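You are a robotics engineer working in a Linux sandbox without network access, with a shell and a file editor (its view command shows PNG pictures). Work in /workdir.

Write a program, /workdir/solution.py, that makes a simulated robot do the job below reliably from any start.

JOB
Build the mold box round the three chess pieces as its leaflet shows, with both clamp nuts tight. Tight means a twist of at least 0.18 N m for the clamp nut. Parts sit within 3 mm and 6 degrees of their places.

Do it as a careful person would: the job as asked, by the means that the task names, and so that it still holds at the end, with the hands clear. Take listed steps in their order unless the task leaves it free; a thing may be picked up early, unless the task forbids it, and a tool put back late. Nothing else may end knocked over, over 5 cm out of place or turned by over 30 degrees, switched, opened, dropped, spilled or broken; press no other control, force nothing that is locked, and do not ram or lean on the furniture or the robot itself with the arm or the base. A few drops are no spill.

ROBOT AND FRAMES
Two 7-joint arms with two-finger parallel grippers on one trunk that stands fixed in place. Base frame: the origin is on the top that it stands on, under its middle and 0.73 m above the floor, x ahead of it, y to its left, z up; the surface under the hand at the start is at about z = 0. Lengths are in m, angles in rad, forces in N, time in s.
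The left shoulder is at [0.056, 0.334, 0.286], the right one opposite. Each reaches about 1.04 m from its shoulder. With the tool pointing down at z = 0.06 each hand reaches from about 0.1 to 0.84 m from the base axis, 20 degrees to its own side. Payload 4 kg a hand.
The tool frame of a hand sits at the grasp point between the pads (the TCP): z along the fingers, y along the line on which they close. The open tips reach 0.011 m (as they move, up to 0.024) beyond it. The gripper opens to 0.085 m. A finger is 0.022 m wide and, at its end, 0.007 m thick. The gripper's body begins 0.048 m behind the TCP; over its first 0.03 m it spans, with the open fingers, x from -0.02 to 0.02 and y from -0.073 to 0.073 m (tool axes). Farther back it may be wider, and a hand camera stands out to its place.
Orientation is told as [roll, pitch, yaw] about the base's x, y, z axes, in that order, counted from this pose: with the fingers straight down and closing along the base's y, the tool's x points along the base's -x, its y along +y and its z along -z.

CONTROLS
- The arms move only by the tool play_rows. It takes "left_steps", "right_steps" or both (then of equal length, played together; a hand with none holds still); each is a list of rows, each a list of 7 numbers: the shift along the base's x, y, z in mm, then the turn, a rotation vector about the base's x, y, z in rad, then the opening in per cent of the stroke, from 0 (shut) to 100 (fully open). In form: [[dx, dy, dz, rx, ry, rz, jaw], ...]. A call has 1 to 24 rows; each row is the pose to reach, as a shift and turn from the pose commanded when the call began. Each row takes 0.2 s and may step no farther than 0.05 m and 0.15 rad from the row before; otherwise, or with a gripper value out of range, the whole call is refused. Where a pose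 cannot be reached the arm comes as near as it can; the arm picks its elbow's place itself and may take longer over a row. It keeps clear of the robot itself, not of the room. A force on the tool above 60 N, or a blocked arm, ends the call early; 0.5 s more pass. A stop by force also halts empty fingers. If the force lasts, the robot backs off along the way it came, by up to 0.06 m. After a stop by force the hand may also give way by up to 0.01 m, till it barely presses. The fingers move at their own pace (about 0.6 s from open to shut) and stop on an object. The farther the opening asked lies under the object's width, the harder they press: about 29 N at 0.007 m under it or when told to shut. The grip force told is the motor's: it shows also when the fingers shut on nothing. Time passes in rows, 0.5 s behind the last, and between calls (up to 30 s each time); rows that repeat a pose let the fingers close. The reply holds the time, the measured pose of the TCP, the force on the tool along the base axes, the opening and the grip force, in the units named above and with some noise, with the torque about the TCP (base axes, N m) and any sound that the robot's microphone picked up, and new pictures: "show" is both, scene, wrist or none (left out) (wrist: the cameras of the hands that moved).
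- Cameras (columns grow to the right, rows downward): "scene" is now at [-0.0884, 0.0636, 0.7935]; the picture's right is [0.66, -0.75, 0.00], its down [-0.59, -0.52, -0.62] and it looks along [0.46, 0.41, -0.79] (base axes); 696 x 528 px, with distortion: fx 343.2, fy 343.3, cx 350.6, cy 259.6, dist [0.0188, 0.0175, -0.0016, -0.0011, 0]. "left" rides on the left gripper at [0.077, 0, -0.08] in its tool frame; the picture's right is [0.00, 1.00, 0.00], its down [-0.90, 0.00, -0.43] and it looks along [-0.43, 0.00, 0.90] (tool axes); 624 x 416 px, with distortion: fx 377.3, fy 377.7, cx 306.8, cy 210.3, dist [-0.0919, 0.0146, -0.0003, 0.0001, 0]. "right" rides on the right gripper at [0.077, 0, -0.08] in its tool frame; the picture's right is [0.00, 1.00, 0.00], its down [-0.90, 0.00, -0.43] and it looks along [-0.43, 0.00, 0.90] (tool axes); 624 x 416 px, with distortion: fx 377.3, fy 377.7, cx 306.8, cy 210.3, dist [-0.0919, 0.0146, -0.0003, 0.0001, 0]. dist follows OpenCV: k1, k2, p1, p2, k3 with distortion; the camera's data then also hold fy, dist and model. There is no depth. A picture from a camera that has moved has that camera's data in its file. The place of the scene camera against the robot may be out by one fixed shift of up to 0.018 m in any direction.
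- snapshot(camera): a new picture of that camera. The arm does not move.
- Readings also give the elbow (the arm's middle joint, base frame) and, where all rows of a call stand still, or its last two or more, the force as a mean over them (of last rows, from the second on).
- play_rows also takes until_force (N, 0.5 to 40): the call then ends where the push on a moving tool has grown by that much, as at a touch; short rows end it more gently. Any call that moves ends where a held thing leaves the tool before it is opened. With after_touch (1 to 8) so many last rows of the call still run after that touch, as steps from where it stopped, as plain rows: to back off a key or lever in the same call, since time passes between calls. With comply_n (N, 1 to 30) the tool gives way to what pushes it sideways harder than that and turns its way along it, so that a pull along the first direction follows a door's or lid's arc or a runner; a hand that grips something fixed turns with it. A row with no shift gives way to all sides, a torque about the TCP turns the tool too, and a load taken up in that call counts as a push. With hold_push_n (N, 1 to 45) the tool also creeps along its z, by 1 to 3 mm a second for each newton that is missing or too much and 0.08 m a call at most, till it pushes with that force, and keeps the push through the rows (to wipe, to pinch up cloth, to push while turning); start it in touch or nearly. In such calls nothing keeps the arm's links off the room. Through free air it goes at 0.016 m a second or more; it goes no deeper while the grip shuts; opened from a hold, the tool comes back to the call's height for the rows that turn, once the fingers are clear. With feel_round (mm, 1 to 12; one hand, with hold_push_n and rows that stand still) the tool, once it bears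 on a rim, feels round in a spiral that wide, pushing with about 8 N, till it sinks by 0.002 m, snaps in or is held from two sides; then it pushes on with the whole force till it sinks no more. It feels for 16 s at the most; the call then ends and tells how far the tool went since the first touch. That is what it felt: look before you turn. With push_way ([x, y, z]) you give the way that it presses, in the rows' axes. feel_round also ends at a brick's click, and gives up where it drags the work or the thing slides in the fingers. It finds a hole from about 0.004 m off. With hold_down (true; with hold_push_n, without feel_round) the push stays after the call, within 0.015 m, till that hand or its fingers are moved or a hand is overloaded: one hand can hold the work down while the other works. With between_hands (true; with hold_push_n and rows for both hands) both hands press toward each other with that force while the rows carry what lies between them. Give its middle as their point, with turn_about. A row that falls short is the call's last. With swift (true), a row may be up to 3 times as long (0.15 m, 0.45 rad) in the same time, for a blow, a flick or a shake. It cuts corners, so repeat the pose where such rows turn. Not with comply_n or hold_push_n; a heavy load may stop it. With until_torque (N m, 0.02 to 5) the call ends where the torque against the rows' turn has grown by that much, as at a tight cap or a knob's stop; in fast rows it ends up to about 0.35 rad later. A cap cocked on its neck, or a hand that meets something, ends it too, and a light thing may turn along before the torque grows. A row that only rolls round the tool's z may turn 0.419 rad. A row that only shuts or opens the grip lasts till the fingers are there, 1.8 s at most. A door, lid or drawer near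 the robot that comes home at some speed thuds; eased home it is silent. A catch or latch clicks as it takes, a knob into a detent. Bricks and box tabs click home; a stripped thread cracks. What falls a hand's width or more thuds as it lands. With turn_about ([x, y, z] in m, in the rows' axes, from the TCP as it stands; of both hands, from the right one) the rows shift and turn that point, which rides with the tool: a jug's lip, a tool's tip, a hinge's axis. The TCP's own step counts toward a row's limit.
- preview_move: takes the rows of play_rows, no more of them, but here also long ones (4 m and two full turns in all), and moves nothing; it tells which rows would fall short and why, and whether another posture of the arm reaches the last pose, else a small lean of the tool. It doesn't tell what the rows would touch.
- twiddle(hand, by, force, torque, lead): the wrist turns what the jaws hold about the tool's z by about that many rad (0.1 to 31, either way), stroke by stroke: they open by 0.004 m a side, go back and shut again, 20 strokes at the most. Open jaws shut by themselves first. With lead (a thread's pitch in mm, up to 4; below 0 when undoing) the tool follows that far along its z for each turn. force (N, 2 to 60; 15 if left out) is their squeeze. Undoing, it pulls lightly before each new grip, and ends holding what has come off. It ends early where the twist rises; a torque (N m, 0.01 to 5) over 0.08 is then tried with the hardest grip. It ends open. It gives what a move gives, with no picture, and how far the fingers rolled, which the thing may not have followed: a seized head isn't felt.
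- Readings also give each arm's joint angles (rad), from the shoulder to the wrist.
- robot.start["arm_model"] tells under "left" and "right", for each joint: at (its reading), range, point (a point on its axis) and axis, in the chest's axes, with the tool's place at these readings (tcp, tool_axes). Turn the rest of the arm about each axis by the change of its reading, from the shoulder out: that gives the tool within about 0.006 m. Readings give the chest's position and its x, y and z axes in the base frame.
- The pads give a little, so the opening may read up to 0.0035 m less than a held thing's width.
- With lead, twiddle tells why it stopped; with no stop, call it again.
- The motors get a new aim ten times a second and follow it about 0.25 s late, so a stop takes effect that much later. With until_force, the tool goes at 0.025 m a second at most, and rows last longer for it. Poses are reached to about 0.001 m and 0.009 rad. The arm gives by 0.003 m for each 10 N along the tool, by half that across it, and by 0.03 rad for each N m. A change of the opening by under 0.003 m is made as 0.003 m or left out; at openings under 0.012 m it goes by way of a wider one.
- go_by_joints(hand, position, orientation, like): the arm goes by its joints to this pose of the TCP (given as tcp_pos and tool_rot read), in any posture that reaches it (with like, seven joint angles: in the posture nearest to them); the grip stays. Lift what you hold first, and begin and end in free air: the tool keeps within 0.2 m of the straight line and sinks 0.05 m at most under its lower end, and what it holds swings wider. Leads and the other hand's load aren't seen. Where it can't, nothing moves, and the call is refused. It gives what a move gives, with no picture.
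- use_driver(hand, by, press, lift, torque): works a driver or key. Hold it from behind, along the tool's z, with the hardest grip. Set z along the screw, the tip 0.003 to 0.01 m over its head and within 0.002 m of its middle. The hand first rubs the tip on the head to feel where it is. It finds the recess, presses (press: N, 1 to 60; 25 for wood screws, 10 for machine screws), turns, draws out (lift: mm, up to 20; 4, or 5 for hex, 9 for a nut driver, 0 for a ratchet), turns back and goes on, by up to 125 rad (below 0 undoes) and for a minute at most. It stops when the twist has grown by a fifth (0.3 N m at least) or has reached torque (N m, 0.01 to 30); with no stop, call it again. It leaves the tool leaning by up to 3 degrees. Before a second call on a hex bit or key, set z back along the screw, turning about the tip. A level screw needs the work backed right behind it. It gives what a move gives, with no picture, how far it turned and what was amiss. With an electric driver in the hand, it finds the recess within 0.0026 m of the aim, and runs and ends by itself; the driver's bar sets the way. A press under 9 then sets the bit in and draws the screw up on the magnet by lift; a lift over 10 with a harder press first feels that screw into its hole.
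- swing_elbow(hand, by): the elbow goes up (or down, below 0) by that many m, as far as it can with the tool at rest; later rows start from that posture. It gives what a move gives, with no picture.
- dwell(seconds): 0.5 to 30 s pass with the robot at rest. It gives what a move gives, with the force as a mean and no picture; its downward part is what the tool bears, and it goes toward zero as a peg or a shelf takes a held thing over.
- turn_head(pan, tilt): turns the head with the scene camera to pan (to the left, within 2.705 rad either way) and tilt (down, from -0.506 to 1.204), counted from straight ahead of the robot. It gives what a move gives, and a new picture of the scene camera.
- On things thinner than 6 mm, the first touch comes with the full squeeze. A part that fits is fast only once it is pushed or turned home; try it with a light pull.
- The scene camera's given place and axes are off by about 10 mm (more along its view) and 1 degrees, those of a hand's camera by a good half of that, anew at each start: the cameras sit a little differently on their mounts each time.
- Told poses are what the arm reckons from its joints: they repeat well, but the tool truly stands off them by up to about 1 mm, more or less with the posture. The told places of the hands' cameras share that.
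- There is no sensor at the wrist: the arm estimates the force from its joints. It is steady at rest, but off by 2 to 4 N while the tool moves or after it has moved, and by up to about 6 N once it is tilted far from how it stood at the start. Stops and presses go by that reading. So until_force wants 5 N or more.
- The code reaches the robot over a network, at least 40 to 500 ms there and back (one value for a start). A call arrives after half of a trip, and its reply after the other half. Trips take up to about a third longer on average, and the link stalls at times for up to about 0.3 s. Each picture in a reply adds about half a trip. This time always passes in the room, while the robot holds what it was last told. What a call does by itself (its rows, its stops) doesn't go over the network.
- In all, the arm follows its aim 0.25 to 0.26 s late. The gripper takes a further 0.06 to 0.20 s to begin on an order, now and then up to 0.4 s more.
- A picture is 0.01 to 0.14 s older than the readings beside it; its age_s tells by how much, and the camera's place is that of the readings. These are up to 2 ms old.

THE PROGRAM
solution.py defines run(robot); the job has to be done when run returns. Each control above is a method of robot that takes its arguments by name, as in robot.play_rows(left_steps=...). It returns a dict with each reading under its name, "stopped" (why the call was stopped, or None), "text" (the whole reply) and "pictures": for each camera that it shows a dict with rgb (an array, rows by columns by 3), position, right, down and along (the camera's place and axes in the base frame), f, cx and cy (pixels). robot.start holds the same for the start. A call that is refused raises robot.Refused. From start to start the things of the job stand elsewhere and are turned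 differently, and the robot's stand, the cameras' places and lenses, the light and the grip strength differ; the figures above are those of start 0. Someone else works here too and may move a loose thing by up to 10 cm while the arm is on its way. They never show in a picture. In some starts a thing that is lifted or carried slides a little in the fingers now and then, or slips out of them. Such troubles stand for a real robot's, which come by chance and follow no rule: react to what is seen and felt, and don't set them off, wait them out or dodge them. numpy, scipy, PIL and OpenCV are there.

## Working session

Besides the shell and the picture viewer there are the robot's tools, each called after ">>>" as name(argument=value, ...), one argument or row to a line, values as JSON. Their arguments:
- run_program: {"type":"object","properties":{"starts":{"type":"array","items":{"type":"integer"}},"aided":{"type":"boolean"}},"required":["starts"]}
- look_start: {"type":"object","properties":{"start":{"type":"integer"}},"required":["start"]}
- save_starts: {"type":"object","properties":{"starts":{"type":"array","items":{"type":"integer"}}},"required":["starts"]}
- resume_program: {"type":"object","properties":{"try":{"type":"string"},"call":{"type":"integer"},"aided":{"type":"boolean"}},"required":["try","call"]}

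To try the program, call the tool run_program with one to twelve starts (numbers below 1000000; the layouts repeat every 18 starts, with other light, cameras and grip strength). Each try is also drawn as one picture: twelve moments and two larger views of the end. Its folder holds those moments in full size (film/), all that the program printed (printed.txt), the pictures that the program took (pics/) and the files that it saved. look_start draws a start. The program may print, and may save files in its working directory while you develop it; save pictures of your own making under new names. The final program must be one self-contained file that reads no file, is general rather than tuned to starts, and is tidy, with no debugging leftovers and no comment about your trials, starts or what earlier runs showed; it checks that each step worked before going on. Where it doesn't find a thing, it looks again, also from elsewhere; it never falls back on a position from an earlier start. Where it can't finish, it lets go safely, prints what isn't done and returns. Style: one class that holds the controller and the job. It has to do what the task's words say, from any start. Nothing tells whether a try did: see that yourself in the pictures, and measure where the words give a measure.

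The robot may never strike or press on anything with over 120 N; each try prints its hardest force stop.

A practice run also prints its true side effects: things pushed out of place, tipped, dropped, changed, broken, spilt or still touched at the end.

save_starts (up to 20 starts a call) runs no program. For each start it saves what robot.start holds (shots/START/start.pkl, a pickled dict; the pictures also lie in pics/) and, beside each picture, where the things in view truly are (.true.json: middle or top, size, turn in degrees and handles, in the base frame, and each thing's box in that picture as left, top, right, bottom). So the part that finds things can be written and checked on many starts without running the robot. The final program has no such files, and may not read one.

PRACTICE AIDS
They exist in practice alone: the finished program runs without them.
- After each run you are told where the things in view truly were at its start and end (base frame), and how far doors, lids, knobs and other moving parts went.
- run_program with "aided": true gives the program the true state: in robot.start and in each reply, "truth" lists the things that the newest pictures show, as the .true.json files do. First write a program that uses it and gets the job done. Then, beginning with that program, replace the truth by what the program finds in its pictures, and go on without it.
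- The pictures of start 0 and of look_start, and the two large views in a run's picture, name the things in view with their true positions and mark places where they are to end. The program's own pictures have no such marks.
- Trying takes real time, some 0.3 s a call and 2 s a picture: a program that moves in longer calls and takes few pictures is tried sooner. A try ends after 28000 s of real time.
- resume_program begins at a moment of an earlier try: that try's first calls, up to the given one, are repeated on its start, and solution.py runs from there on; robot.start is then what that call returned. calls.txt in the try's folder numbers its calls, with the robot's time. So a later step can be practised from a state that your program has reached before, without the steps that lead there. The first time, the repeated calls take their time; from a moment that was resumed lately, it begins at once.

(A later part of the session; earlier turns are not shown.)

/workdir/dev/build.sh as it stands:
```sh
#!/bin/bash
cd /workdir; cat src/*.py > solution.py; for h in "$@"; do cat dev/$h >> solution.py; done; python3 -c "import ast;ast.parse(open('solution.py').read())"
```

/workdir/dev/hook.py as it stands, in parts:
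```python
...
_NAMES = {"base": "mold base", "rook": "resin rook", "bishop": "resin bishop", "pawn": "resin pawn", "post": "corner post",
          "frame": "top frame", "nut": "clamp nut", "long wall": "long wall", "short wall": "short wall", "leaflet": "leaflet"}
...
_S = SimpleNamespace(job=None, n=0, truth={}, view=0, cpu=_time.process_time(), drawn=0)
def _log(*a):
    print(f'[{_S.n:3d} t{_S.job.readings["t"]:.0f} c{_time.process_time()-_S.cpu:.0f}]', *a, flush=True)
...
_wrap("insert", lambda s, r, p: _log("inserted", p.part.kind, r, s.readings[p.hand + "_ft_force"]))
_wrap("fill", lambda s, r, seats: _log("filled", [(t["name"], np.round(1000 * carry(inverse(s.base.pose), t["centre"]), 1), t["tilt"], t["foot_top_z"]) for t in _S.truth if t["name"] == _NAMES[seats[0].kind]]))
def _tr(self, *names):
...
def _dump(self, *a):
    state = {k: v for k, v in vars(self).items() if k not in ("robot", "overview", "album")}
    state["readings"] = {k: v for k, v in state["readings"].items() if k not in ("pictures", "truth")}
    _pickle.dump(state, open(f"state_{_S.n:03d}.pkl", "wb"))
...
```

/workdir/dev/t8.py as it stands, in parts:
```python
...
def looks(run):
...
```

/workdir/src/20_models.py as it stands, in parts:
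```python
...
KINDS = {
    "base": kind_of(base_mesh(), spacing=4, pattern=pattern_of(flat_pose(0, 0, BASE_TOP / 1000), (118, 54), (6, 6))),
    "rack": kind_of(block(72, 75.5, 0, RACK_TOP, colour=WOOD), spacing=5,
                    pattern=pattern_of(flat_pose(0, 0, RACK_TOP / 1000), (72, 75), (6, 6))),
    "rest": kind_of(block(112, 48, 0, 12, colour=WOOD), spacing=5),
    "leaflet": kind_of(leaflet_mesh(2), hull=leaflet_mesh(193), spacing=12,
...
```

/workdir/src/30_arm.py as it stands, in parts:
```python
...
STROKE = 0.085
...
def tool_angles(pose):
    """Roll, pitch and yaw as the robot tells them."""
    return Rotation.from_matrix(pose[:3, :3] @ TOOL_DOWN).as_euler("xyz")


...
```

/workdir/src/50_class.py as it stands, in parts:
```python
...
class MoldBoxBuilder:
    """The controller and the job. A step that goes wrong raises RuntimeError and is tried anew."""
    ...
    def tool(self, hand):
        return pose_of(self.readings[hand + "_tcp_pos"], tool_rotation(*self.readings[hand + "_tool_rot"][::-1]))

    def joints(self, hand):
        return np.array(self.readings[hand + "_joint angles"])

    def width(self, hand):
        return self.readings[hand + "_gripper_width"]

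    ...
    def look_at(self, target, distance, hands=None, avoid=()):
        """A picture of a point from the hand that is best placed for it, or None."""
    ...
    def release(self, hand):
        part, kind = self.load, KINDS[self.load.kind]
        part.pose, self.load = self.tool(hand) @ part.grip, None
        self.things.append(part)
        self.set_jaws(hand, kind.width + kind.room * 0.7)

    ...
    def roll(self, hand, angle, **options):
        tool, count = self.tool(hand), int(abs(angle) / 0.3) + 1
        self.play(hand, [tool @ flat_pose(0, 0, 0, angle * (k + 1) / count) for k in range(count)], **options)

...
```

View /workdir/runs/012_start6/film.png

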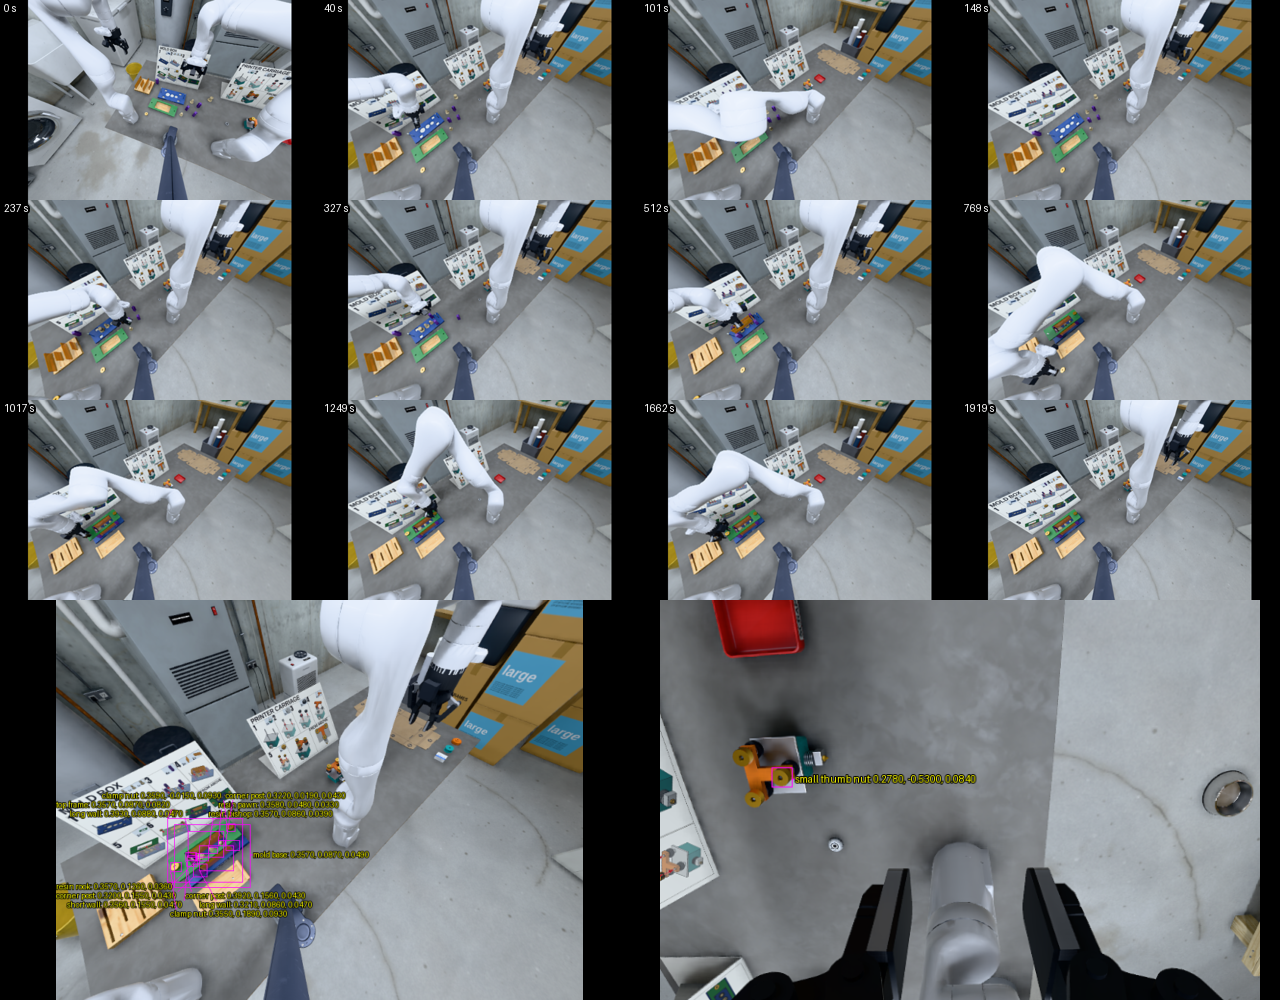

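```bash
cd /workdir && ls -l --time-style=full-iso runs/012_start6 | awk '{print $7,$9}' | sort | sed -n '1p;$p'; ls -l --time-style=full-iso runs/012_start0 | awk '{print $7,$9}' | sort | sed -n '1p;$p'; ls -l --time-style=full-iso solution.py; ls runs/012_start6 | tr '\n' ' '; grep -v "travel\|unwind\|find_base" runs/012_start6/printed.txt | cut -c1-260 | grep -n "sits\|twiddle\|stopped\|feel\|inspect\|nut\|frame\|wall" | tail -150 | cut -c1-250
```

```text
 
21:34:08.909601704 film
 
21:46:27.205628688 film
-rw-r--r-- 1 agent agent 89577 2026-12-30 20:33:52.225181996 +0000 solution.py
calls.txt d060_measure.jpg d068_grip.jpg d070_grip.jpg d077_measure.jpg d085_grip.jpg d087_grip.jpg d094_measure.jpg d102_grip.jpg d104_grip.jpg d111_measure.jpg d120_grip.jpg d122_grip.jpg d129_measure.jpg d137_grip.jpg d139_grip.jpg d146_measure.jpg d154_grip.jpg d156_grip.jpg d163_measure.jpg d171_grip.jpg d173_grip.jpg d181_measure.jpg d189_grip.jpg d191_grip.jpg d198_measure.jpg d206_grip.jpg d208_grip.jpg d215_measure.jpg d223_grip.jpg d225_grip.jpg d232_measure.jpg d240_grip.jpg d242_grip.jpg d254_measure.jpg d262_grip.jpg d264_grip.jpg d274_measure.jpg d284_grip.jpg d291_measure.jpg d299_grip.jpg d301_grip.jpg d319_measure.jpg d327_grip.jpg d333_measure.jpg d341_grip.jpg d343_grip.jpg film film.png looks.pkl pics printed.txt solution.py state_058.pkl state_075.pkl state_092.pkl state_109.pkl state_127.pkl state_144.pkl state_161.pkl state_178.pkl state_196.pkl state_213.pkl state_230.pkl state_247.pkl state_269.pkl state_288.pkl state_309.pkl state_331.pkl state_351.pkl state_458.pkl 122:[196 t424 c42] plan short wall (np.float64(1.71), ('left', np.float64(0.0), 1), array([0.373, 0.304]), array([-0.068,  0.   ]))
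123:[198 t428 c42] measure short wall True [374.7 304.7   3.7] [ 0.   0.  -0.3] err [-0.3 -0.3 -0.3] yaw -0 tilt 0
124:[198 t428 c42] plan short wall (np.float64(1.67), ('left', np.float64(0.0), 1), array([0.375, 0.305]), array([-0.068,  0.   ]))
125:[201 t434 c42]   shows short wall True [0. 0. 0.] err [-0.3 -0.3 -0.3] yaw -0 tilt 0
126:[204 t440 c42] picked short wall width 0.0048 grip [-0.4  0.1 72.5] [-179.8   -0.3   -0. ]
131:[210 t452 c43] inserted short wall None [-1.1, 2.0, 5.7]
133:[213 t456 c43] filled [('short wall', array([67.8,  0.5, 47. ]), 0, [0.016, 0.078]), ('short wall', array([-68.3,  -1.2,  47. ]), 0, [0.016, 0.078])]
134:[213 t456 c43] plan long wall (np.float64(1.02), ('left', np.float64(0.0), 1), array([0.375, 0.425]), array([0.   , 0.036]))
135:[215 t459 c44] measure long wall True [375.4 424.2   3.8] [ 0.   0.  -0.2] err [ 0.4 -0.8 -0.2] yaw -0 tilt 0
136:[215 t459 c44] plan long wall (np.float64(0.98), ('left', np.float64(0.0), 1), array([0.375, 0.424]), array([0.   , 0.036]))
137:[218 t465 c44]   shows long wall True [0. 0. 0.] err [ 0.4 -0.8 -0.2] yaw -0 tilt 0
138:[221 t472 c44] picked long wall width 0.0048 grip [ 0.2  0.1 69.4] [-180.    -0.     0.3]
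143:[227 t485 c44] inserted long wall None [0.4, 1.7, 1.9]
145:[230 t488 c45] filled [('long wall', array([ 0. , 35.6, 47. ]), 0, [0.016, 0.078]), ('long wall', array([-255.3,   23.5,   35. ]), 0, [0.004, 0.066])]
146:[230 t488 c45] plan long wall (np.float64(1.1), ('left', np.float64(0.0), 1), array([0.375, 0.344]), array([ 0.   , -0.036]))
147:[232 t493 c45] measure long wall True [375.6 344.5   3.7] [ 0.   0.  -0.3] err [ 0.6 -0.5 -0.3] yaw -0 tilt 0
148:[232 t493 c45] plan long wall (np.float64(1.07), ('left', np.float64(0.0), 1), array([0.376, 0.345]), array([ 0.   , -0.036]))
149:[235 t499 c45]   shows long wall True [0. 0. 0.] err [ 0.6 -0.5 -0.3] yaw -0 tilt 0
150:[238 t506 c45] picked long wall width 0.0048 grip [ 0.  -0.4 68.6] [-179.9   -0.1   -0.2]
155:[244 t519 c46] inserted long wall None [-0.6, 1.0, 5.0]
157:[247 t522 c46] filled [('long wall', array([ 0.2, 36.3, 47. ]), 0, [0.016, 0.078]), ('long wall', array([  0.5, -35.8,  47. ]), 0, [0.016, 0.078])]
158:[247 t522 c48] plan frame (np.float64(1.23), ('right', np.float64(0.0), 3), array([0.225, 0.129]), array([0., 0.]))
159:[254 t546 c48] measure frame True [224.8 129.   11.8] [-0.1 -0.1 87.2] err [-0.2 -1.  -0.2] yaw -180 tilt 0
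160:[254 t546 c50] plan frame (np.float64(0.77), ('right', np.float64(0.0), 3), array([0.225, 0.129]), array([0., 0.]))
161:[257 t553 c50]   shows frame True [ 0.2  0.6 -0.5] err [ 0.  -0.4 -0.7] yaw -180 tilt 0
162:[260 t559 c50] picked frame width 0.016 grip [-0.4 39.7 21.8] [179.8  -0.1   0.1]
167:[266 t568 c50] inserted frame None [0.1, 2.2, 2.0]
169:[269 t572 c51] filled [('top frame', array([-0.7,  0.4, 82. ]), 0, [0.078, 0.086])]
170:[269 t572 c51] plan nut None
171:[269 t572 c54] plan nut (np.float64(1.33), ('right', np.float64(0.0), 12), array([ 0.272, -0.063]), array([0.102, 0.   ]))
172:[269 t572 c56] plan nut (np.float64(2.0), ('left', np.float64(-0.3490658503988659), 15), array([0.181, 0.457]), None)
173:[274 t592 c56] measure nut True [180.1 456.7  -0.3] [ 0. -0. -0.] err [ 0.1 -0.3 -0.3] yaw 174 tilt 0
174:[274 t592 c57] plan nut None
175:[274 t592 c60] plan nut (np.float64(1.24), ('left', np.float64(0.0), 12), array([ 0.272, -0.063]), array([0.102, 0.   ]))
176:[274 t592 c60] plan nut (np.float64(1.67), ('left', np.float64(-0.3490658503988659), 15), array([0.18 , 0.457]), None)
177:[277 t602 c61]   shows nut True [0.5 0.1 0. ] err [ 0.6 -0.2 -0.3] yaw 174 tilt 0
178:[280 t609 c61] picked nut width 0.0255 grip [ 3.1  0.4 29. ] [-165.7   14.1   46.9]
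181:[288 t629 c61] filled [('clamp nut', array([-155. , -229.1,    7. ]), 0, [0.0, 0.014]), ('clamp nut', array([149.3, -87. ,   7. ]), 0, [0.0, 0.014])]
182:[288 t629 c64] plan nut (np.float64(1.19), ('left', np.float64(0.0), 12), array([ 0.272, -0.063]), array([0.102, 0.   ]))
183:[291 t637 c64] measure nut True [272.8 -62.9  -0.2] [-0. -0.  0.] err [-0.2  0.1 -0.2] yaw -7 tilt 0
184:[291 t637 c67] plan nut (np.float64(1.13), ('left', np.float64(0.0), 0), array([ 0.273, -0.063]), array([0.102, 0.   ]))
185:[294 t646 c67]   shows nut True [ 0.1  0.1 -0.2] err [-0.1  0.3 -0.4] yaw -7 tilt 0
186:[297 t652 c67] picked nut width 0.0255 grip [ 0.8 -0.3 28.6] [ 179.9    0.1 -179.9]
191:[303 t660 c68] inserted nut None [0.0, 3.0, 3.2]
192:[306 t723 c68] twiddle left 4.75 0.12 (2.194428355351053, False) ] | chest axes: [[1.0, 0.0, 0.0], [0.0, 1.0, 0.0], [0.0, 0.0, 1.0]] | head pan, tilt: [-0.75, 0.998] | fingers rolled: 13.788 | strokes: 5 [360.1 -13.2 117.3] [179.6  -0.4  97. ]
193:[307 t723 c68]       [(' base', array([ 0.8, -0.8, 49. ]), -88.0, 0), ('frame', array([ 0.8, -0.8, 82. ]), -88.0, 0), ('p nut', array([-153.2, -230.6,    7. ]), -155.0, 0), ('p nut', array([102.8,  -0. ,  97. ]), -73.0, 0)]
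195:[309 t725 c68] filled [('clamp nut', array([-154.5, -230.4,    7. ]), 0, [0.0, 0.014]), ('clamp nut', array([101.9,  -0.3,  97. ]), 0, [0.09, 0.104])]
197:[312 t733 c68] sought nut
198:[312 t733 c70] plan nut None
199:[312 t733 c73] plan nut (np.float64(1.29), ('left', np.float64(0.0), 0), array([ 0.272, -0.063]), array([-0.102,  0.   ]))
200:[312 t733 c75] plan nut (np.float64(1.95), ('right', np.float64(-0.17453292519943295), 8), array([0.125, 0.237]), None)
201:[319 t760 c75] measure nut True [122.8 237.   -0.4] [-0. -0.  0.] err [-1.2 -1.  -0.4] yaw 155 tilt 0
202:[319 t760 c77] plan nut None
203:[319 t760 c80] plan nut (np.float64(1.42), ('right', np.float64(0.0), 6), array([ 0.272, -0.063]), array([-0.102,  0.   ]))
204:[319 t760 c82] plan nut (np.float64(1.52), ('right', np.float64(-0.17453292519943295), 8), array([0.123, 0.237]), None)
205:[322 t773 c82]   shows nut True [-0.1  0.4 -0.5] err [-1.3 -0.6 -0.9] yaw 155 tilt 0
206:[325 t780 c82] picked nut width 0.0255 grip [ 1.1  0.3 29. ] [171.4   5.  -60.3]
209:[331 t795 c82] filled [('clamp nut', array([148.8, -88.4,   7. ]), 0, [0.0, 0.014]), ('clamp nut', array([101.9,  -0.3,  97. ]), 0, [0.09, 0.104])]
210:[331 t795 c85] plan nut (np.float64(1.4), ('right', np.float64(0.0), 8), array([ 0.272, -0.063]), array([-0.102,  0.   ]))
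211:[333 t800 c86] measure nut True [272.  -62.9  -0.2] [-0.  0.  0.] err [-1.  -0.9 -0.2] yaw -174 tilt 0
212:[333 t800 c89] plan nut (np.float64(1.4), ('right', np.float64(0.0), 6), array([ 0.272, -0.063]), array([-0.102,  0.   ]))
213:[336 t809 c89]   shows nut True [-0.1 -0.  -0.2] err [-1.1 -0.9 -0.4] yaw -174 tilt 0
214:[339 t815 c89] picked nut width 0.0255 grip [-0.1  0.2 28.6] [179.6  -0.3 -90.1]
219:[345 t824 c89] inserted nut None [0.6, 1.3, 1.0]
220:[348 t887 c90] twiddle right 4.75 0.12 (2.3333706206702773, False) ] | chest axes: [[1.0, 0.0, 0.0], [0.0, 1.0, 0.0], [0.0, 0.0, 1.0]] | head pan, tilt: [-0.75, 0.998] | fingers rolled: 14.661 | strokes: 6 [354.3 191.1 116.7] [-180.     0.8 -120.
221:[349 t887 c90]       [(' base', array([-1.3,  1. , 49. ]), -88.0, 0), ('frame', array([-1.3,  1. , 82. ]), -88.0, 0), ('p nut', array([-103.4,    0.7,   97. ]), 119.0, 0), ('p nut', array([100.7,   1.4,  97. ]), -73.0, 0)]
223:[351 t889 c90] filled [('clamp nut', array([-102.2,    0.3,   97. ]), 0, [0.09, 0.104]), ('clamp nut', array([101.8,   1. ,  97. ]), 0, [0.09, 0.104])]
224:[351 t889 c94] plan nut (np.float64(1.67), ('right', np.float64(0.0), 13), array([0.354, 0.191]), array([-0.102,  0.   ]))
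226:[356 t958 c94] twiddle right 2 0.12 (1.999941014892757, False) ] | chest axes: [[1.0, 0.0, 0.0], [0.0, 1.0, 0.0], [0.0, 0.0, 1.0]] | head pan, tilt: [-0.75, 0.998] | fingers rolled: 12.566 | strokes: 5 [354.4 190.7 113.1] [179.8  -0.7 -73.2]
227:[357 t958 c94]       [(' base', array([-0.3,  1.8, 49. ]), -88.0, 0), ('frame', array([-0.4,  0.8, 82. ]), -88.0, 0), ('p nut', array([-102.4,    1.4,   95. ]), 119.0, 0), ('p nut', array([101.7,   1.2,  97. ]), -73.0, 0)]
228:[358 t1017 c94] twiddle right 2 0.12 (1.999941014892757, False) ] | chest axes: [[1.0, 0.0, 0.0], [0.0, 1.0, 0.0], [0.0, 0.0, 1.0]] | head pan, tilt: [-0.75, 0.998] | fingers rolled: 12.566 | strokes: 5 [354.6 191.7 110.6] [179.5  -0.5 -74. ]
229:[359 t1017 c94]       [(' base', array([-0.3,  1.8, 49. ]), -88.0, 0), ('frame', array([-1.4,  0.8, 83. ]), -88.0, 1), ('p nut', array([-102.4,    1.4,   93. ]), 120.0, 0), ('p nut', array([101.7,   2.2,  97. ]), -73.0, 0)]
230:[360 t1017 c94]    stopped twiddle the twist at the wrist rose to the torque asked for [0.3547, 0.1911, 0.1101] [0.6, 2.1, -0.2] 0.0389
231:[360 t1042 c94] twiddle right 2 0.12 (0.24716762662171346, True) 1.0]] | head pan, tilt: [-0.75, 0.998] | fingers rolled: 1.553 | strokes: 3 | stopped: the twist at the wrist rose to the torque asked for [354.7 191.1 110.1] [-179.7    0.8   74.3]
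232:[361 t1042 c95]       [(' base', array([-0.3,  1.8, 49. ]), -88.0, 0), ('frame', array([-1.3,  1.8, 83. ]), -88.0, 1), ('p nut', array([-102.4,    1.4,   92. ]), 28.0, 0), ('p nut', array([101.7,   2.2,  97. ]), -73.0, 0)]
233:[362 t1052 c95] twiddle right -0.4 0.12 (0.399956371989933, False) ] | chest axes: [[1.0, 0.0, 0.0], [0.0, 1.0, 0.0], [0.0, 0.0, 1.0]] | head pan, tilt: [-0.75, 0.998] | fingers rolled: -2.513 | strokes: 2 [354.9 191.5 110.2] [-179.7   -0.8 -141.
234:[363 t1052 c95]       [(' base', array([-0.3,  1.8, 49. ]), -88.0, 0), ('frame', array([-1.4,  0.8, 82. ]), -88.0, 0), ('p nut', array([-102.4,    1.4,   93. ]), 172.0, 0), ('p nut', array([101.7,   2.2,  97. ]), -73.0, 0)]
235:[364 t1054 c99] plan nut (np.float64(1.59), ('right', np.float64(0.0), 3), array([ 0.359, -0.013]), array([0.102, 0.   ]))
237:[370 t1116 c99] twiddle right 2 0.3 (1.999941014892757, False) ] | chest axes: [[1.0, 0.0, 0.0], [0.0, 1.0, 0.0], [0.0, 0.0, 1.0]] | head pan, tilt: [-0.75, 0.998] | fingers rolled: 12.566 | strokes: 5 [360.5 -12.9 112.1] [179.7  -1.  -43.5]
238:[371 t1116 c99]       [(' base', array([-0.5,  0.6, 49. ]), -88.0, 0), ('frame', array([-1.6, -0.3, 82. ]), -88.0, 0), ('p nut', array([-102.6,    0.5,   93. ]), 172.0, 0), ('p nut', array([101.5,  -0.3,  95. ]), -74.0, 0)]
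239:[372 t1176 c100] twiddle right 2 0.3 (1.8333057894755425, False) ] | chest axes: [[1.0, 0.0, 0.0], [0.0, 1.0, 0.0], [0.0, 0.0, 1.0]] | head pan, tilt: [-0.75, 0.998] | fingers rolled: 11.519 | strokes: 7 [360.1 -12.8 110.7] [-179.4   -0.1 -163.8]
240:[373 t1176 c100]       [(' base', array([-0.6, -0.4, 49. ]), -88.0, 0), ('frame', array([-0.6, -0.4, 82. ]), -89.0, 0), ('p nut', array([-102.6,   -0.5,   93. ]), 171.0, 0), ('p nut', array([101.5,  -0.3,  93. ]), 28.0, 0)]
241:[374 t1249 c100] twiddle right 2 0.3 (0.8944507801764519, False) 58] | chest axes: [[1.0, 0.0, 0.0], [0.0, 1.0, 0.0], [0.0, 0.0, 1.0]] | head pan, tilt: [-0.75, 0.998] | fingers rolled: 5.62 | strokes: 7 [360.4 -13.6 109.8] [-179.7    0.1   36.9]
242:[375 t1249 c100]       [(' base', array([-0.6, -0.4, 49. ]), -88.0, 0), ('frame', array([-1.6, -0.3, 82. ]), -89.0, 0), ('p nut', array([-102.6,    0.5,   93. ]), 172.0, 0), ('p nut', array([101.5,  -0.3,  93. ]), 23.0, 0)]
243:[376 t1249 c100]    stopped twiddle the twist at the wrist rose to the torque asked for [0.3601, -0.0133, 0.1098] [0.2, 0.8, -1.0] 0.0389
244:[376 t1289 c100] twiddle right 2 0.3 (0.5888732894400128, True) , 1.0]] | head pan, tilt: [-0.75, 0.998] | fingers rolled: 3.7 | strokes: 5 | stopped: the twist at the wrist rose to the torque asked for [360.1 -13.3 109.8] [179.9  -0.2 -19.9]
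245:[377 t1289 c100]       [(' base', array([-0.6, -0.4, 49. ]), -88.0, 0), ('frame', array([-0.6, -0.4, 82. ]), -89.0, 0), ('p nut', array([-102.6,    0.5,   93. ]), 172.0, 0), ('p nut', array([101.5,  -0.3,  93. ]), 23.0, 0)]
246:[378 t1291 c104] plan nut (np.float64(1.67), ('right', np.float64(0.0), 16), array([0.354, 0.19 ]), array([-0.102,  0.   ]))
248:[383 t1375 c105] twiddle right 2 0.3 (1.411067725452744, False) 8] | chest axes: [[1.0, 0.0, 0.0], [0.0, 1.0, 0.0], [0.0, 0.0, 1.0]] | head pan, tilt: [-0.75, 0.998] | fingers rolled: 8.866 | strokes: 8 [355.4 190.4 113.5] [180.    0.1 -10. ]
249:[384 t1375 c105]       [(' base', array([-0.8,  1. , 49. ]), -89.0, 0), ('frame', array([-0.8,  1. , 82. ]), -89.0, 0), ('p nut', array([-102.9,    1.6,   93. ]), 172.0, 0), ('p nut', array([101.2,   1.4,  93. ]), 23.0, 0)]
250:[385 t1440 c105] twiddle right 2 0.3 (0.9972648734138162, False) 8] | chest axes: [[1.0, 0.0, 0.0], [0.0, 1.0, 0.0], [0.0, 0.0, 1.0]] | head pan, tilt: [-0.75, 0.998] | fingers rolled: 6.266 | strokes: 7 [355.  190.6 112.6] [180.   -0.2 -13.4]
251:[386 t1440 c105]       [(' base', array([-0.8,  2. , 49. ]), -89.0, 0), ('frame', array([-0.8,  1. , 82. ]), -89.0, 0), ('p nut', array([-102.9,    1.6,   93. ]), 172.0, 0), ('p nut', array([101.2,   1.4,  93. ]), 23.0, 0)]
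252:[387 t1440 c105]    stopped twiddle the twist at the wrist rose to the torque asked for [0.355, 0.1904, 0.1123] [0.2, 2.4, 0.6] 0.0389
253:[387 t1454 c105] twiddle right 2 0.3 (0.08610282421271538, True) 1.0]] | head pan, tilt: [-0.75, 0.998] | fingers rolled: 0.541 | strokes: 2 | stopped: the twist at the wrist rose to the torque asked for [355.  190.4 112.3] [-179.9    0.   -45.8]
254:[388 t1454 c105]       [(' base', array([-0.8,  1. , 49. ]), -89.0, 0), ('frame', array([-0.8,  1. , 82. ]), -89.0, 0), ('p nut', array([-102.9,    1.6,   93. ]), 172.0, 0), ('p nut', array([101.2,   1.4,  93. ]), 23.0, 0)]
255:[389 t1456 c110] plan nut (np.float64(1.58), ('right', np.float64(0.0), 13), array([ 0.359, -0.014]), array([0.102, 0.   ]))
257:[394 t1466 c110]    stopped twiddle the twist at the wrist rose to the torque asked for [0.3591, -0.0139, 0.1152] [0.4, 1.0, 0.1] 0.0389
258:[394 t1515 c110] twiddle right 2 0.3 (0.8139183789719527, True) 1.0]] | head pan, tilt: [-0.75, 0.998] | fingers rolled: 5.114 | strokes: 5 | stopped: the twist at the wrist rose to the torque asked for [359.1 -13.9 115.2] [-179.8   -0.3   -6.2]
259:[395 t1515 c110]       [(' base', array([ 0.4,  0.3, 49. ]), -89.0, 0), ('frame', array([-0.6,  0.3, 82. ]), -89.0, 0), ('p nut', array([-101.6,    0.5,   93. ]), 171.0, 0), ('p nut', array([102.4,   1.2,  93. ]), 28.0, 0)]
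260:[396 t1517 c115] plan nut (np.float64(1.67), ('right', np.float64(0.0), 17), array([0.355, 0.19 ]), array([-0.102,  0.   ]))
262:[401 t1528 c115]    stopped twiddle the twist at the wrist rose to the torque asked for [0.3539, 0.1898, 0.1141] [1.4, 1.8, -0.6] 0.0389
263:[401 t1574 c115] twiddle right 2 0.3 (0.32499439379365025, True) 1.0]] | head pan, tilt: [-0.75, 0.998] | fingers rolled: 2.042 | strokes: 6 | stopped: the twist at the wrist rose to the torque asked for [353.9 189.8 114.1] [-179.5    0.2   -3. ]
264:[402 t1574 c115]       [(' base', array([-0.6,  1.3, 49. ]), -88.0, 0), ('frame', array([-1.6,  1.4, 82. ]), -89.0, 0), ('p nut', array([-102.7,    0.3,   93. ]), 172.0, 0), ('p nut', array([101.4,   2.3,  93. ]), 28.0, 0)]
265:[403 t1576 c120] plan nut (np.float64(1.58), ('right', np.float64(0.0), 19), array([ 0.358, -0.015]), array([0.102, 0.   ]))
267:[408 t1586 c120]    stopped twiddle the twist at the wrist rose to the torque asked for [0.3586, -0.0135, 0.1145] [-1.3, 0.5, 1.1] 0.0389
268:[408 t1623 c120] twiddle right 2 0.3 (0.8306296479966019, True) 1.0]] | head pan, tilt: [-0.75, 0.998] | fingers rolled: 5.219 | strokes: 4 | stopped: the twist at the wrist rose to the torque asked for [358.6 -13.5 114.5] [-179.7    0.3 -104.7]
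269:[409 t1623 c120]       [(' base', array([-0.7,  1.1, 49. ]), -89.0, 0), ('frame', array([-0.7,  0.1, 82. ]), -89.0, 0), ('p nut', array([-102.7,    0.6,   93. ]), 171.0, 0), ('p nut', array([101.3,   0.6,  93. ]), 23.0, 0)]
270:[410 t1625 c124] plan nut (np.float64(1.67), ('right', np.float64(0.0), 15), array([0.353, 0.189]), array([-0.102,  0.   ]))
272:[415 t1636 c125]    stopped twiddle the twist at the wrist rose to the torque asked for [0.3538, 0.1896, 0.1151] [0.3, 1.0, 1.3] 0.0389
273:[415 t1662 c125] twiddle right 2 0.3 (0.2361859355483727, True) 1.0]] | head pan, tilt: [-0.75, 0.998] | fingers rolled: 1.484 | strokes: 3 | stopped: the twist at the wrist rose to the torque asked for [353.8 189.6 115.1] [-179.9   -0.1   43.6]
274:[416 t1662 c125]       [(' base', array([-0.4,  1.3, 49. ]), -89.0, 0), ('frame', array([-0.4,  0.3, 82. ]), -89.0, 0), ('p nut', array([-102.4,    0.1,   93. ]), 171.0, 0), ('p nut', array([101.6,   1.6,  93. ]), 23.0, 0)]
275:the nuts do not stay tight
277:[419 t1667 c125]   sits post [-0.068 -0.036] None
278:[419 t1667 c125]   sits post [ 0.068 -0.036] None
279:[419 t1667 c125]   sits post [-0.068  0.036] None
280:[419 t1667 c125]   sits short wall [-0.068  0.   ] None
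281:[419 t1667 c125]   sits short wall [0.068 0.   ] None
282:[419 t1667 c125]   sits long wall [ 0.    -0.036] None
283:[419 t1667 c125]   sits long wall [0.    0.036] None
284:[419 t1667 c125] inspected
285:[419 t1667 c130] plan nut (np.float64(1.57), ('right', np.float64(0.0), 18), array([ 0.358, -0.015]), array([0.102, 0.   ]))
287:[424 t1678 c130]    stopped twiddle the twist at the wrist rose to the torque asked for [0.3579, -0.0142, 0.1145] [0.1, 0.8, 0.6] 0.0389
288:[424 t1689 c130] twiddle right 2 0.12 (0.0, True) , 1.0]] | head pan, tilt: [-0.75, 0.998] | fingers rolled: 0.0 | strokes: 2 | stopped: the twist at the wrist rose to the torque asked for [357.9 -14.2 114.5] [-179.8    0.2    1.4]
289:[425 t1689 c130]       [(' base', array([-0.5,  1.6, 49. ]), -89.0, 0), ('frame', array([-0.6,  0.6, 82. ]), -89.0, 0), ('p nut', array([-102.6,    0.5,   93. ]), 171.0, 0), ('p nut', array([101.5,   1.7,  93. ]), 23.0, 0)]
290:[426 t1689 c130]    stopped twiddle the twist at the wrist rose to the torque asked for [0.3583, -0.0146, 0.1147] [0.0, 1.6, 0.2] 0.0389
291:[426 t1702 c130] twiddle right -0.4 0.12 (0.002705634032562221, True) .0]] | head pan, tilt: [-0.75, 0.998] | fingers rolled: -0.017 | strokes: 2 | stopped: the twist at the wrist rose to the torque asked for [358.3 -14.6 114.7] [-179.9    0.1   
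292:[427 t1702 c130]       [(' base', array([-0.5,  1.6, 49. ]), -89.0, 0), ('frame', array([-0.6,  0.6, 82. ]), -89.0, 0), ('p nut', array([-102.6,    0.5,   93. ]), 171.0, 0), ('p nut', array([101.5,   1.7,  93. ]), 23.0, 0)]
293:[428 t1704 c135] plan nut (np.float64(1.67), ('right', np.float64(0.0), 18), array([0.354, 0.189]), array([-0.102,  0.   ]))
295:[433 t1714 c136]    stopped twiddle the twist at the wrist rose to the torque asked for [0.3538, 0.1888, 0.1143] [1.6, 1.6, 0.7] 0.0389
296:[433 t1750 c136] twiddle right 2 0.3 (0.3693986229162891, True) 1.0]] | head pan, tilt: [-0.75, 0.998] | fingers rolled: 2.321 | strokes: 5 | stopped: the twist at the wrist rose to the torque asked for [353.8 188.8 114.3] [-179.8    0.1   43.8]
297:[434 t1750 c136]       [(' base', array([-1.1,  2. , 49. ]), -89.0, 0), ('frame', array([-1.1,  1. , 82. ]), -89.0, 0), ('p nut', array([-103.1,    0.8,   93. ]), 171.0, 0), ('p nut', array([101. ,   2.2,  93. ]), 23.0, 0)]
298:[435 t1752 c141] plan nut (np.float64(1.58), ('right', np.float64(0.0), 22), array([ 0.357, -0.015]), array([0.102, 0.   ]))
300:[440 t1763 c141]    stopped twiddle the twist at the wrist rose to the torque asked for [0.358, -0.0145, 0.1148] [0.6, 2.6, 1.7] 0.0389
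301:[440 t1777 c141] twiddle right 2 0.3 (0.10551972726992662, True) 1.0]] | head pan, tilt: [-0.75, 0.998] | fingers rolled: 0.663 | strokes: 2 | stopped: the twist at the wrist rose to the torque asked for [358.  -14.5 114.8] [180.   -0.1  74.9]
302:[441 t1777 c141]       [(' base', array([-1.4,  0.3, 49. ]), -89.0, 0), ('frame', array([-1.4,  0.3, 82. ]), -89.0, 0), ('p nut', array([-103.4,    1. ,   93. ]), 171.0, 0), ('p nut', array([100.6,   0.6,  93. ]), 23.0, 0)]
303:[442 t1779 c146] plan nut (np.float64(1.67), ('right', np.float64(0.0), 21), array([0.354, 0.189]), array([-0.102,  0.   ]))
305:[447 t1790 c146]    stopped twiddle the twist at the wrist rose to the torque asked for [0.3542, 0.1885, 0.1138] [0.9, 1.9, 0.3] 0.0389
306:[447 t1878 c146] twiddle right 2 0.3 (1.2083043279536694, True) .0]] | head pan, tilt: [-0.75, 0.998] | fingers rolled: 7.592 | strokes: 10 | stopped: the twist at the wrist rose to the torque asked for [354.2 188.5 113.8] [180.   -0.4  40.2]
307:[448 t1878 c146]       [(' base', array([-1.9,  1.5, 49. ]), -89.0, 0), ('frame', array([-2. ,  0.5, 82. ]), -89.0, 0), ('p nut', array([-103. ,    2.1,   93. ]), 171.0, 0), ('p nut', array([100.1,   0.9,  93. ]), 22.0, 0)]
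308:[449 t1880 c151] plan nut (np.float64(1.58), ('right', np.float64(0.0), 22), array([ 0.357, -0.016]), array([0.102, 0.   ]))
310:[454 t1890 c151]    stopped twiddle the twist at the wrist rose to the torque asked for [0.358, -0.0159, 0.1144] [0.1, 2.5, -0.9] 0.0395
311:[454 t1902 c151] twiddle right 2 0.3 (0.030557749073643906, True) 1.0]] | head pan, tilt: [-0.75, 0.998] | fingers rolled: 0.192 | strokes: 2 | stopped: the twist at the wrist rose to the torque asked for [358.  -15.9 114.4] [-179.9    0.2   50.2
312:[455 t1902 c151]       [(' base', array([-0.7,  0.8, 49. ]), -89.0, 0), ('frame', array([-0.7,  0.8, 82. ]), -89.0, 0), ('p nut', array([-102.7,   -0.3,   93. ]), 171.0, 0), ('p nut', array([101.3,   1.8,  93. ]), 23.0, 0)]
314:[458 t1906 c152]   sits post [-0.068 -0.036] None
315:[458 t1906 c152]   sits short wall [-0.068  0.   ] None
316:[458 t1906 c152]   sits short wall [0.068 0.   ] None
317:[458 t1906 c152]   sits long wall [ 0.    -0.036] None
318:[458 t1906 c152]   sits long wall [0.    0.036] None
319:[458 t1906 c152]   sits nut [0.102 0.   ] None
320:[458 t1906 c152] inspected
```

```bash
cd /workdir && python - <<'E'
s=open('dev/hook.py').read()
s=s.replace('''c{_time.process_time()-_S.cpu:.0f}]\'''','''c{_time.process_time()-_S.cpu:.0f} w{_time.time()-_S.wall:.0f}]\'''')
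s=s.replace("drawn=0)","drawn=0, wall=_time.time())")
s=s.replace('''            if reply.get("stopped"):''','''            if reply.get("sound") or "sound" in reply.get("text", "") or "heard" in reply.get("text", ""): _log("   SOUND", reply.get("sound"), reply["text"][-160:].replace("\\n", " | "))
            if reply.get("stopped"):''')
s=s.replace('''s.readings["text"][-130:].replace("\\n", " | "), ''','''s.readings.get("strokes"), ''')
s=s.replace('''    _AID = bool(''','''    print("wall", _time.strftime("%H:%M:%S"))
    _AID = bool(''')
open('dev/hook.py','w').write(s)
open('dev/stat.py','w').write('''
class _End(Exception): pass
def _check(self, hand):
    if self.load and self.width(hand) < KINDS[self.load.kind].width - 0.0042:
        name, self.load = self.load.kind, None
        at = self.tool(hand)[:3, 3] * [1, 1, 0]
        _log("SLIP", name, at); self.jaws[hand] = STROKE; _dump(self)
        yaws = []
        for k in range(3):
            v = self.look_at(at, 0.36 if k == 0 else 0.28, avoid=yaws)
            if v is not None:
                yaws.append(tool_angles(self.tool(v.camera))[2])
                _log([(t["name"], t["centre"], t["tilt"], t["foot_top_z"]) for t in _S.truth if t["name"] == _NAMES[name]])
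        raise _End()
MoldBoxBuilder.check_load = _check
def _start(self, hand):
    self.roll(hand, 0.5 * np.sign(self.joints(hand)[6] or 1), hold_push_n=6)
    self.release(hand)
MoldBoxBuilder.start_nut = _start
def _clamp(self): raise _End()
MoldBoxBuilder.clamp = _clamp
SETBACKS = 3
''')
E
grep -n "wall" dev/hook.py | head; dev/build.sh hook.py stat.py && python -c "import solution" && echo ok; python - <<'E'
import pickle
f=open('/workdir/runs/012_start6/looks.pkl','rb')
while True:
    try: s=pickle.load(f)
    except EOFError: break
for t in s['truth']:
    if 'nut' in t['name'] or 'base' in t['name']: print(t)
E
```

```text
7:          "frame": "top frame", "nut": "clamp nut", "long wall": "long wall", "short wall": "short wall", "leaflet": "leaflet"}
10:_S = SimpleNamespace(job=None, n=0, truth={}, view=0, cpu=_time.process_time(), drawn=0, wall=_time.time())
12:    print(f'[{_S.n:3d} t{_S.job.readings["t"]:.0f} c{_time.process_time()-_S.cpu:.0f} w{_time.time()-_S.wall:.0f}]', *a, flush=True)
95:    print("wall", _time.strftime("%H:%M:%S"))
ok
{'name': 'mold base', 'centre': [0.357, 0.087, 0.049], 'size': [0.236, 0.108, 0.097], 'yaw': -89.0, 'tilt': 0, 'foot_top_z': [0.0, 0.097]}
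{'name': 'clamp nut', 'centre': [0.355, 0.189, 0.093], 'size': [0.026, 0.026, 0.014], 'yaw': 171.0, 'tilt': 0, 'foot_top_z': [0.086, 0.1]}
{'name': 'clamp nut', 'centre': [0.359, -0.015, 0.093], 'size': [0.026, 0.026, 0.014], 'yaw': 23.0, 'tilt': 0, 'foot_top_z': [0.086, 0.1]}
```

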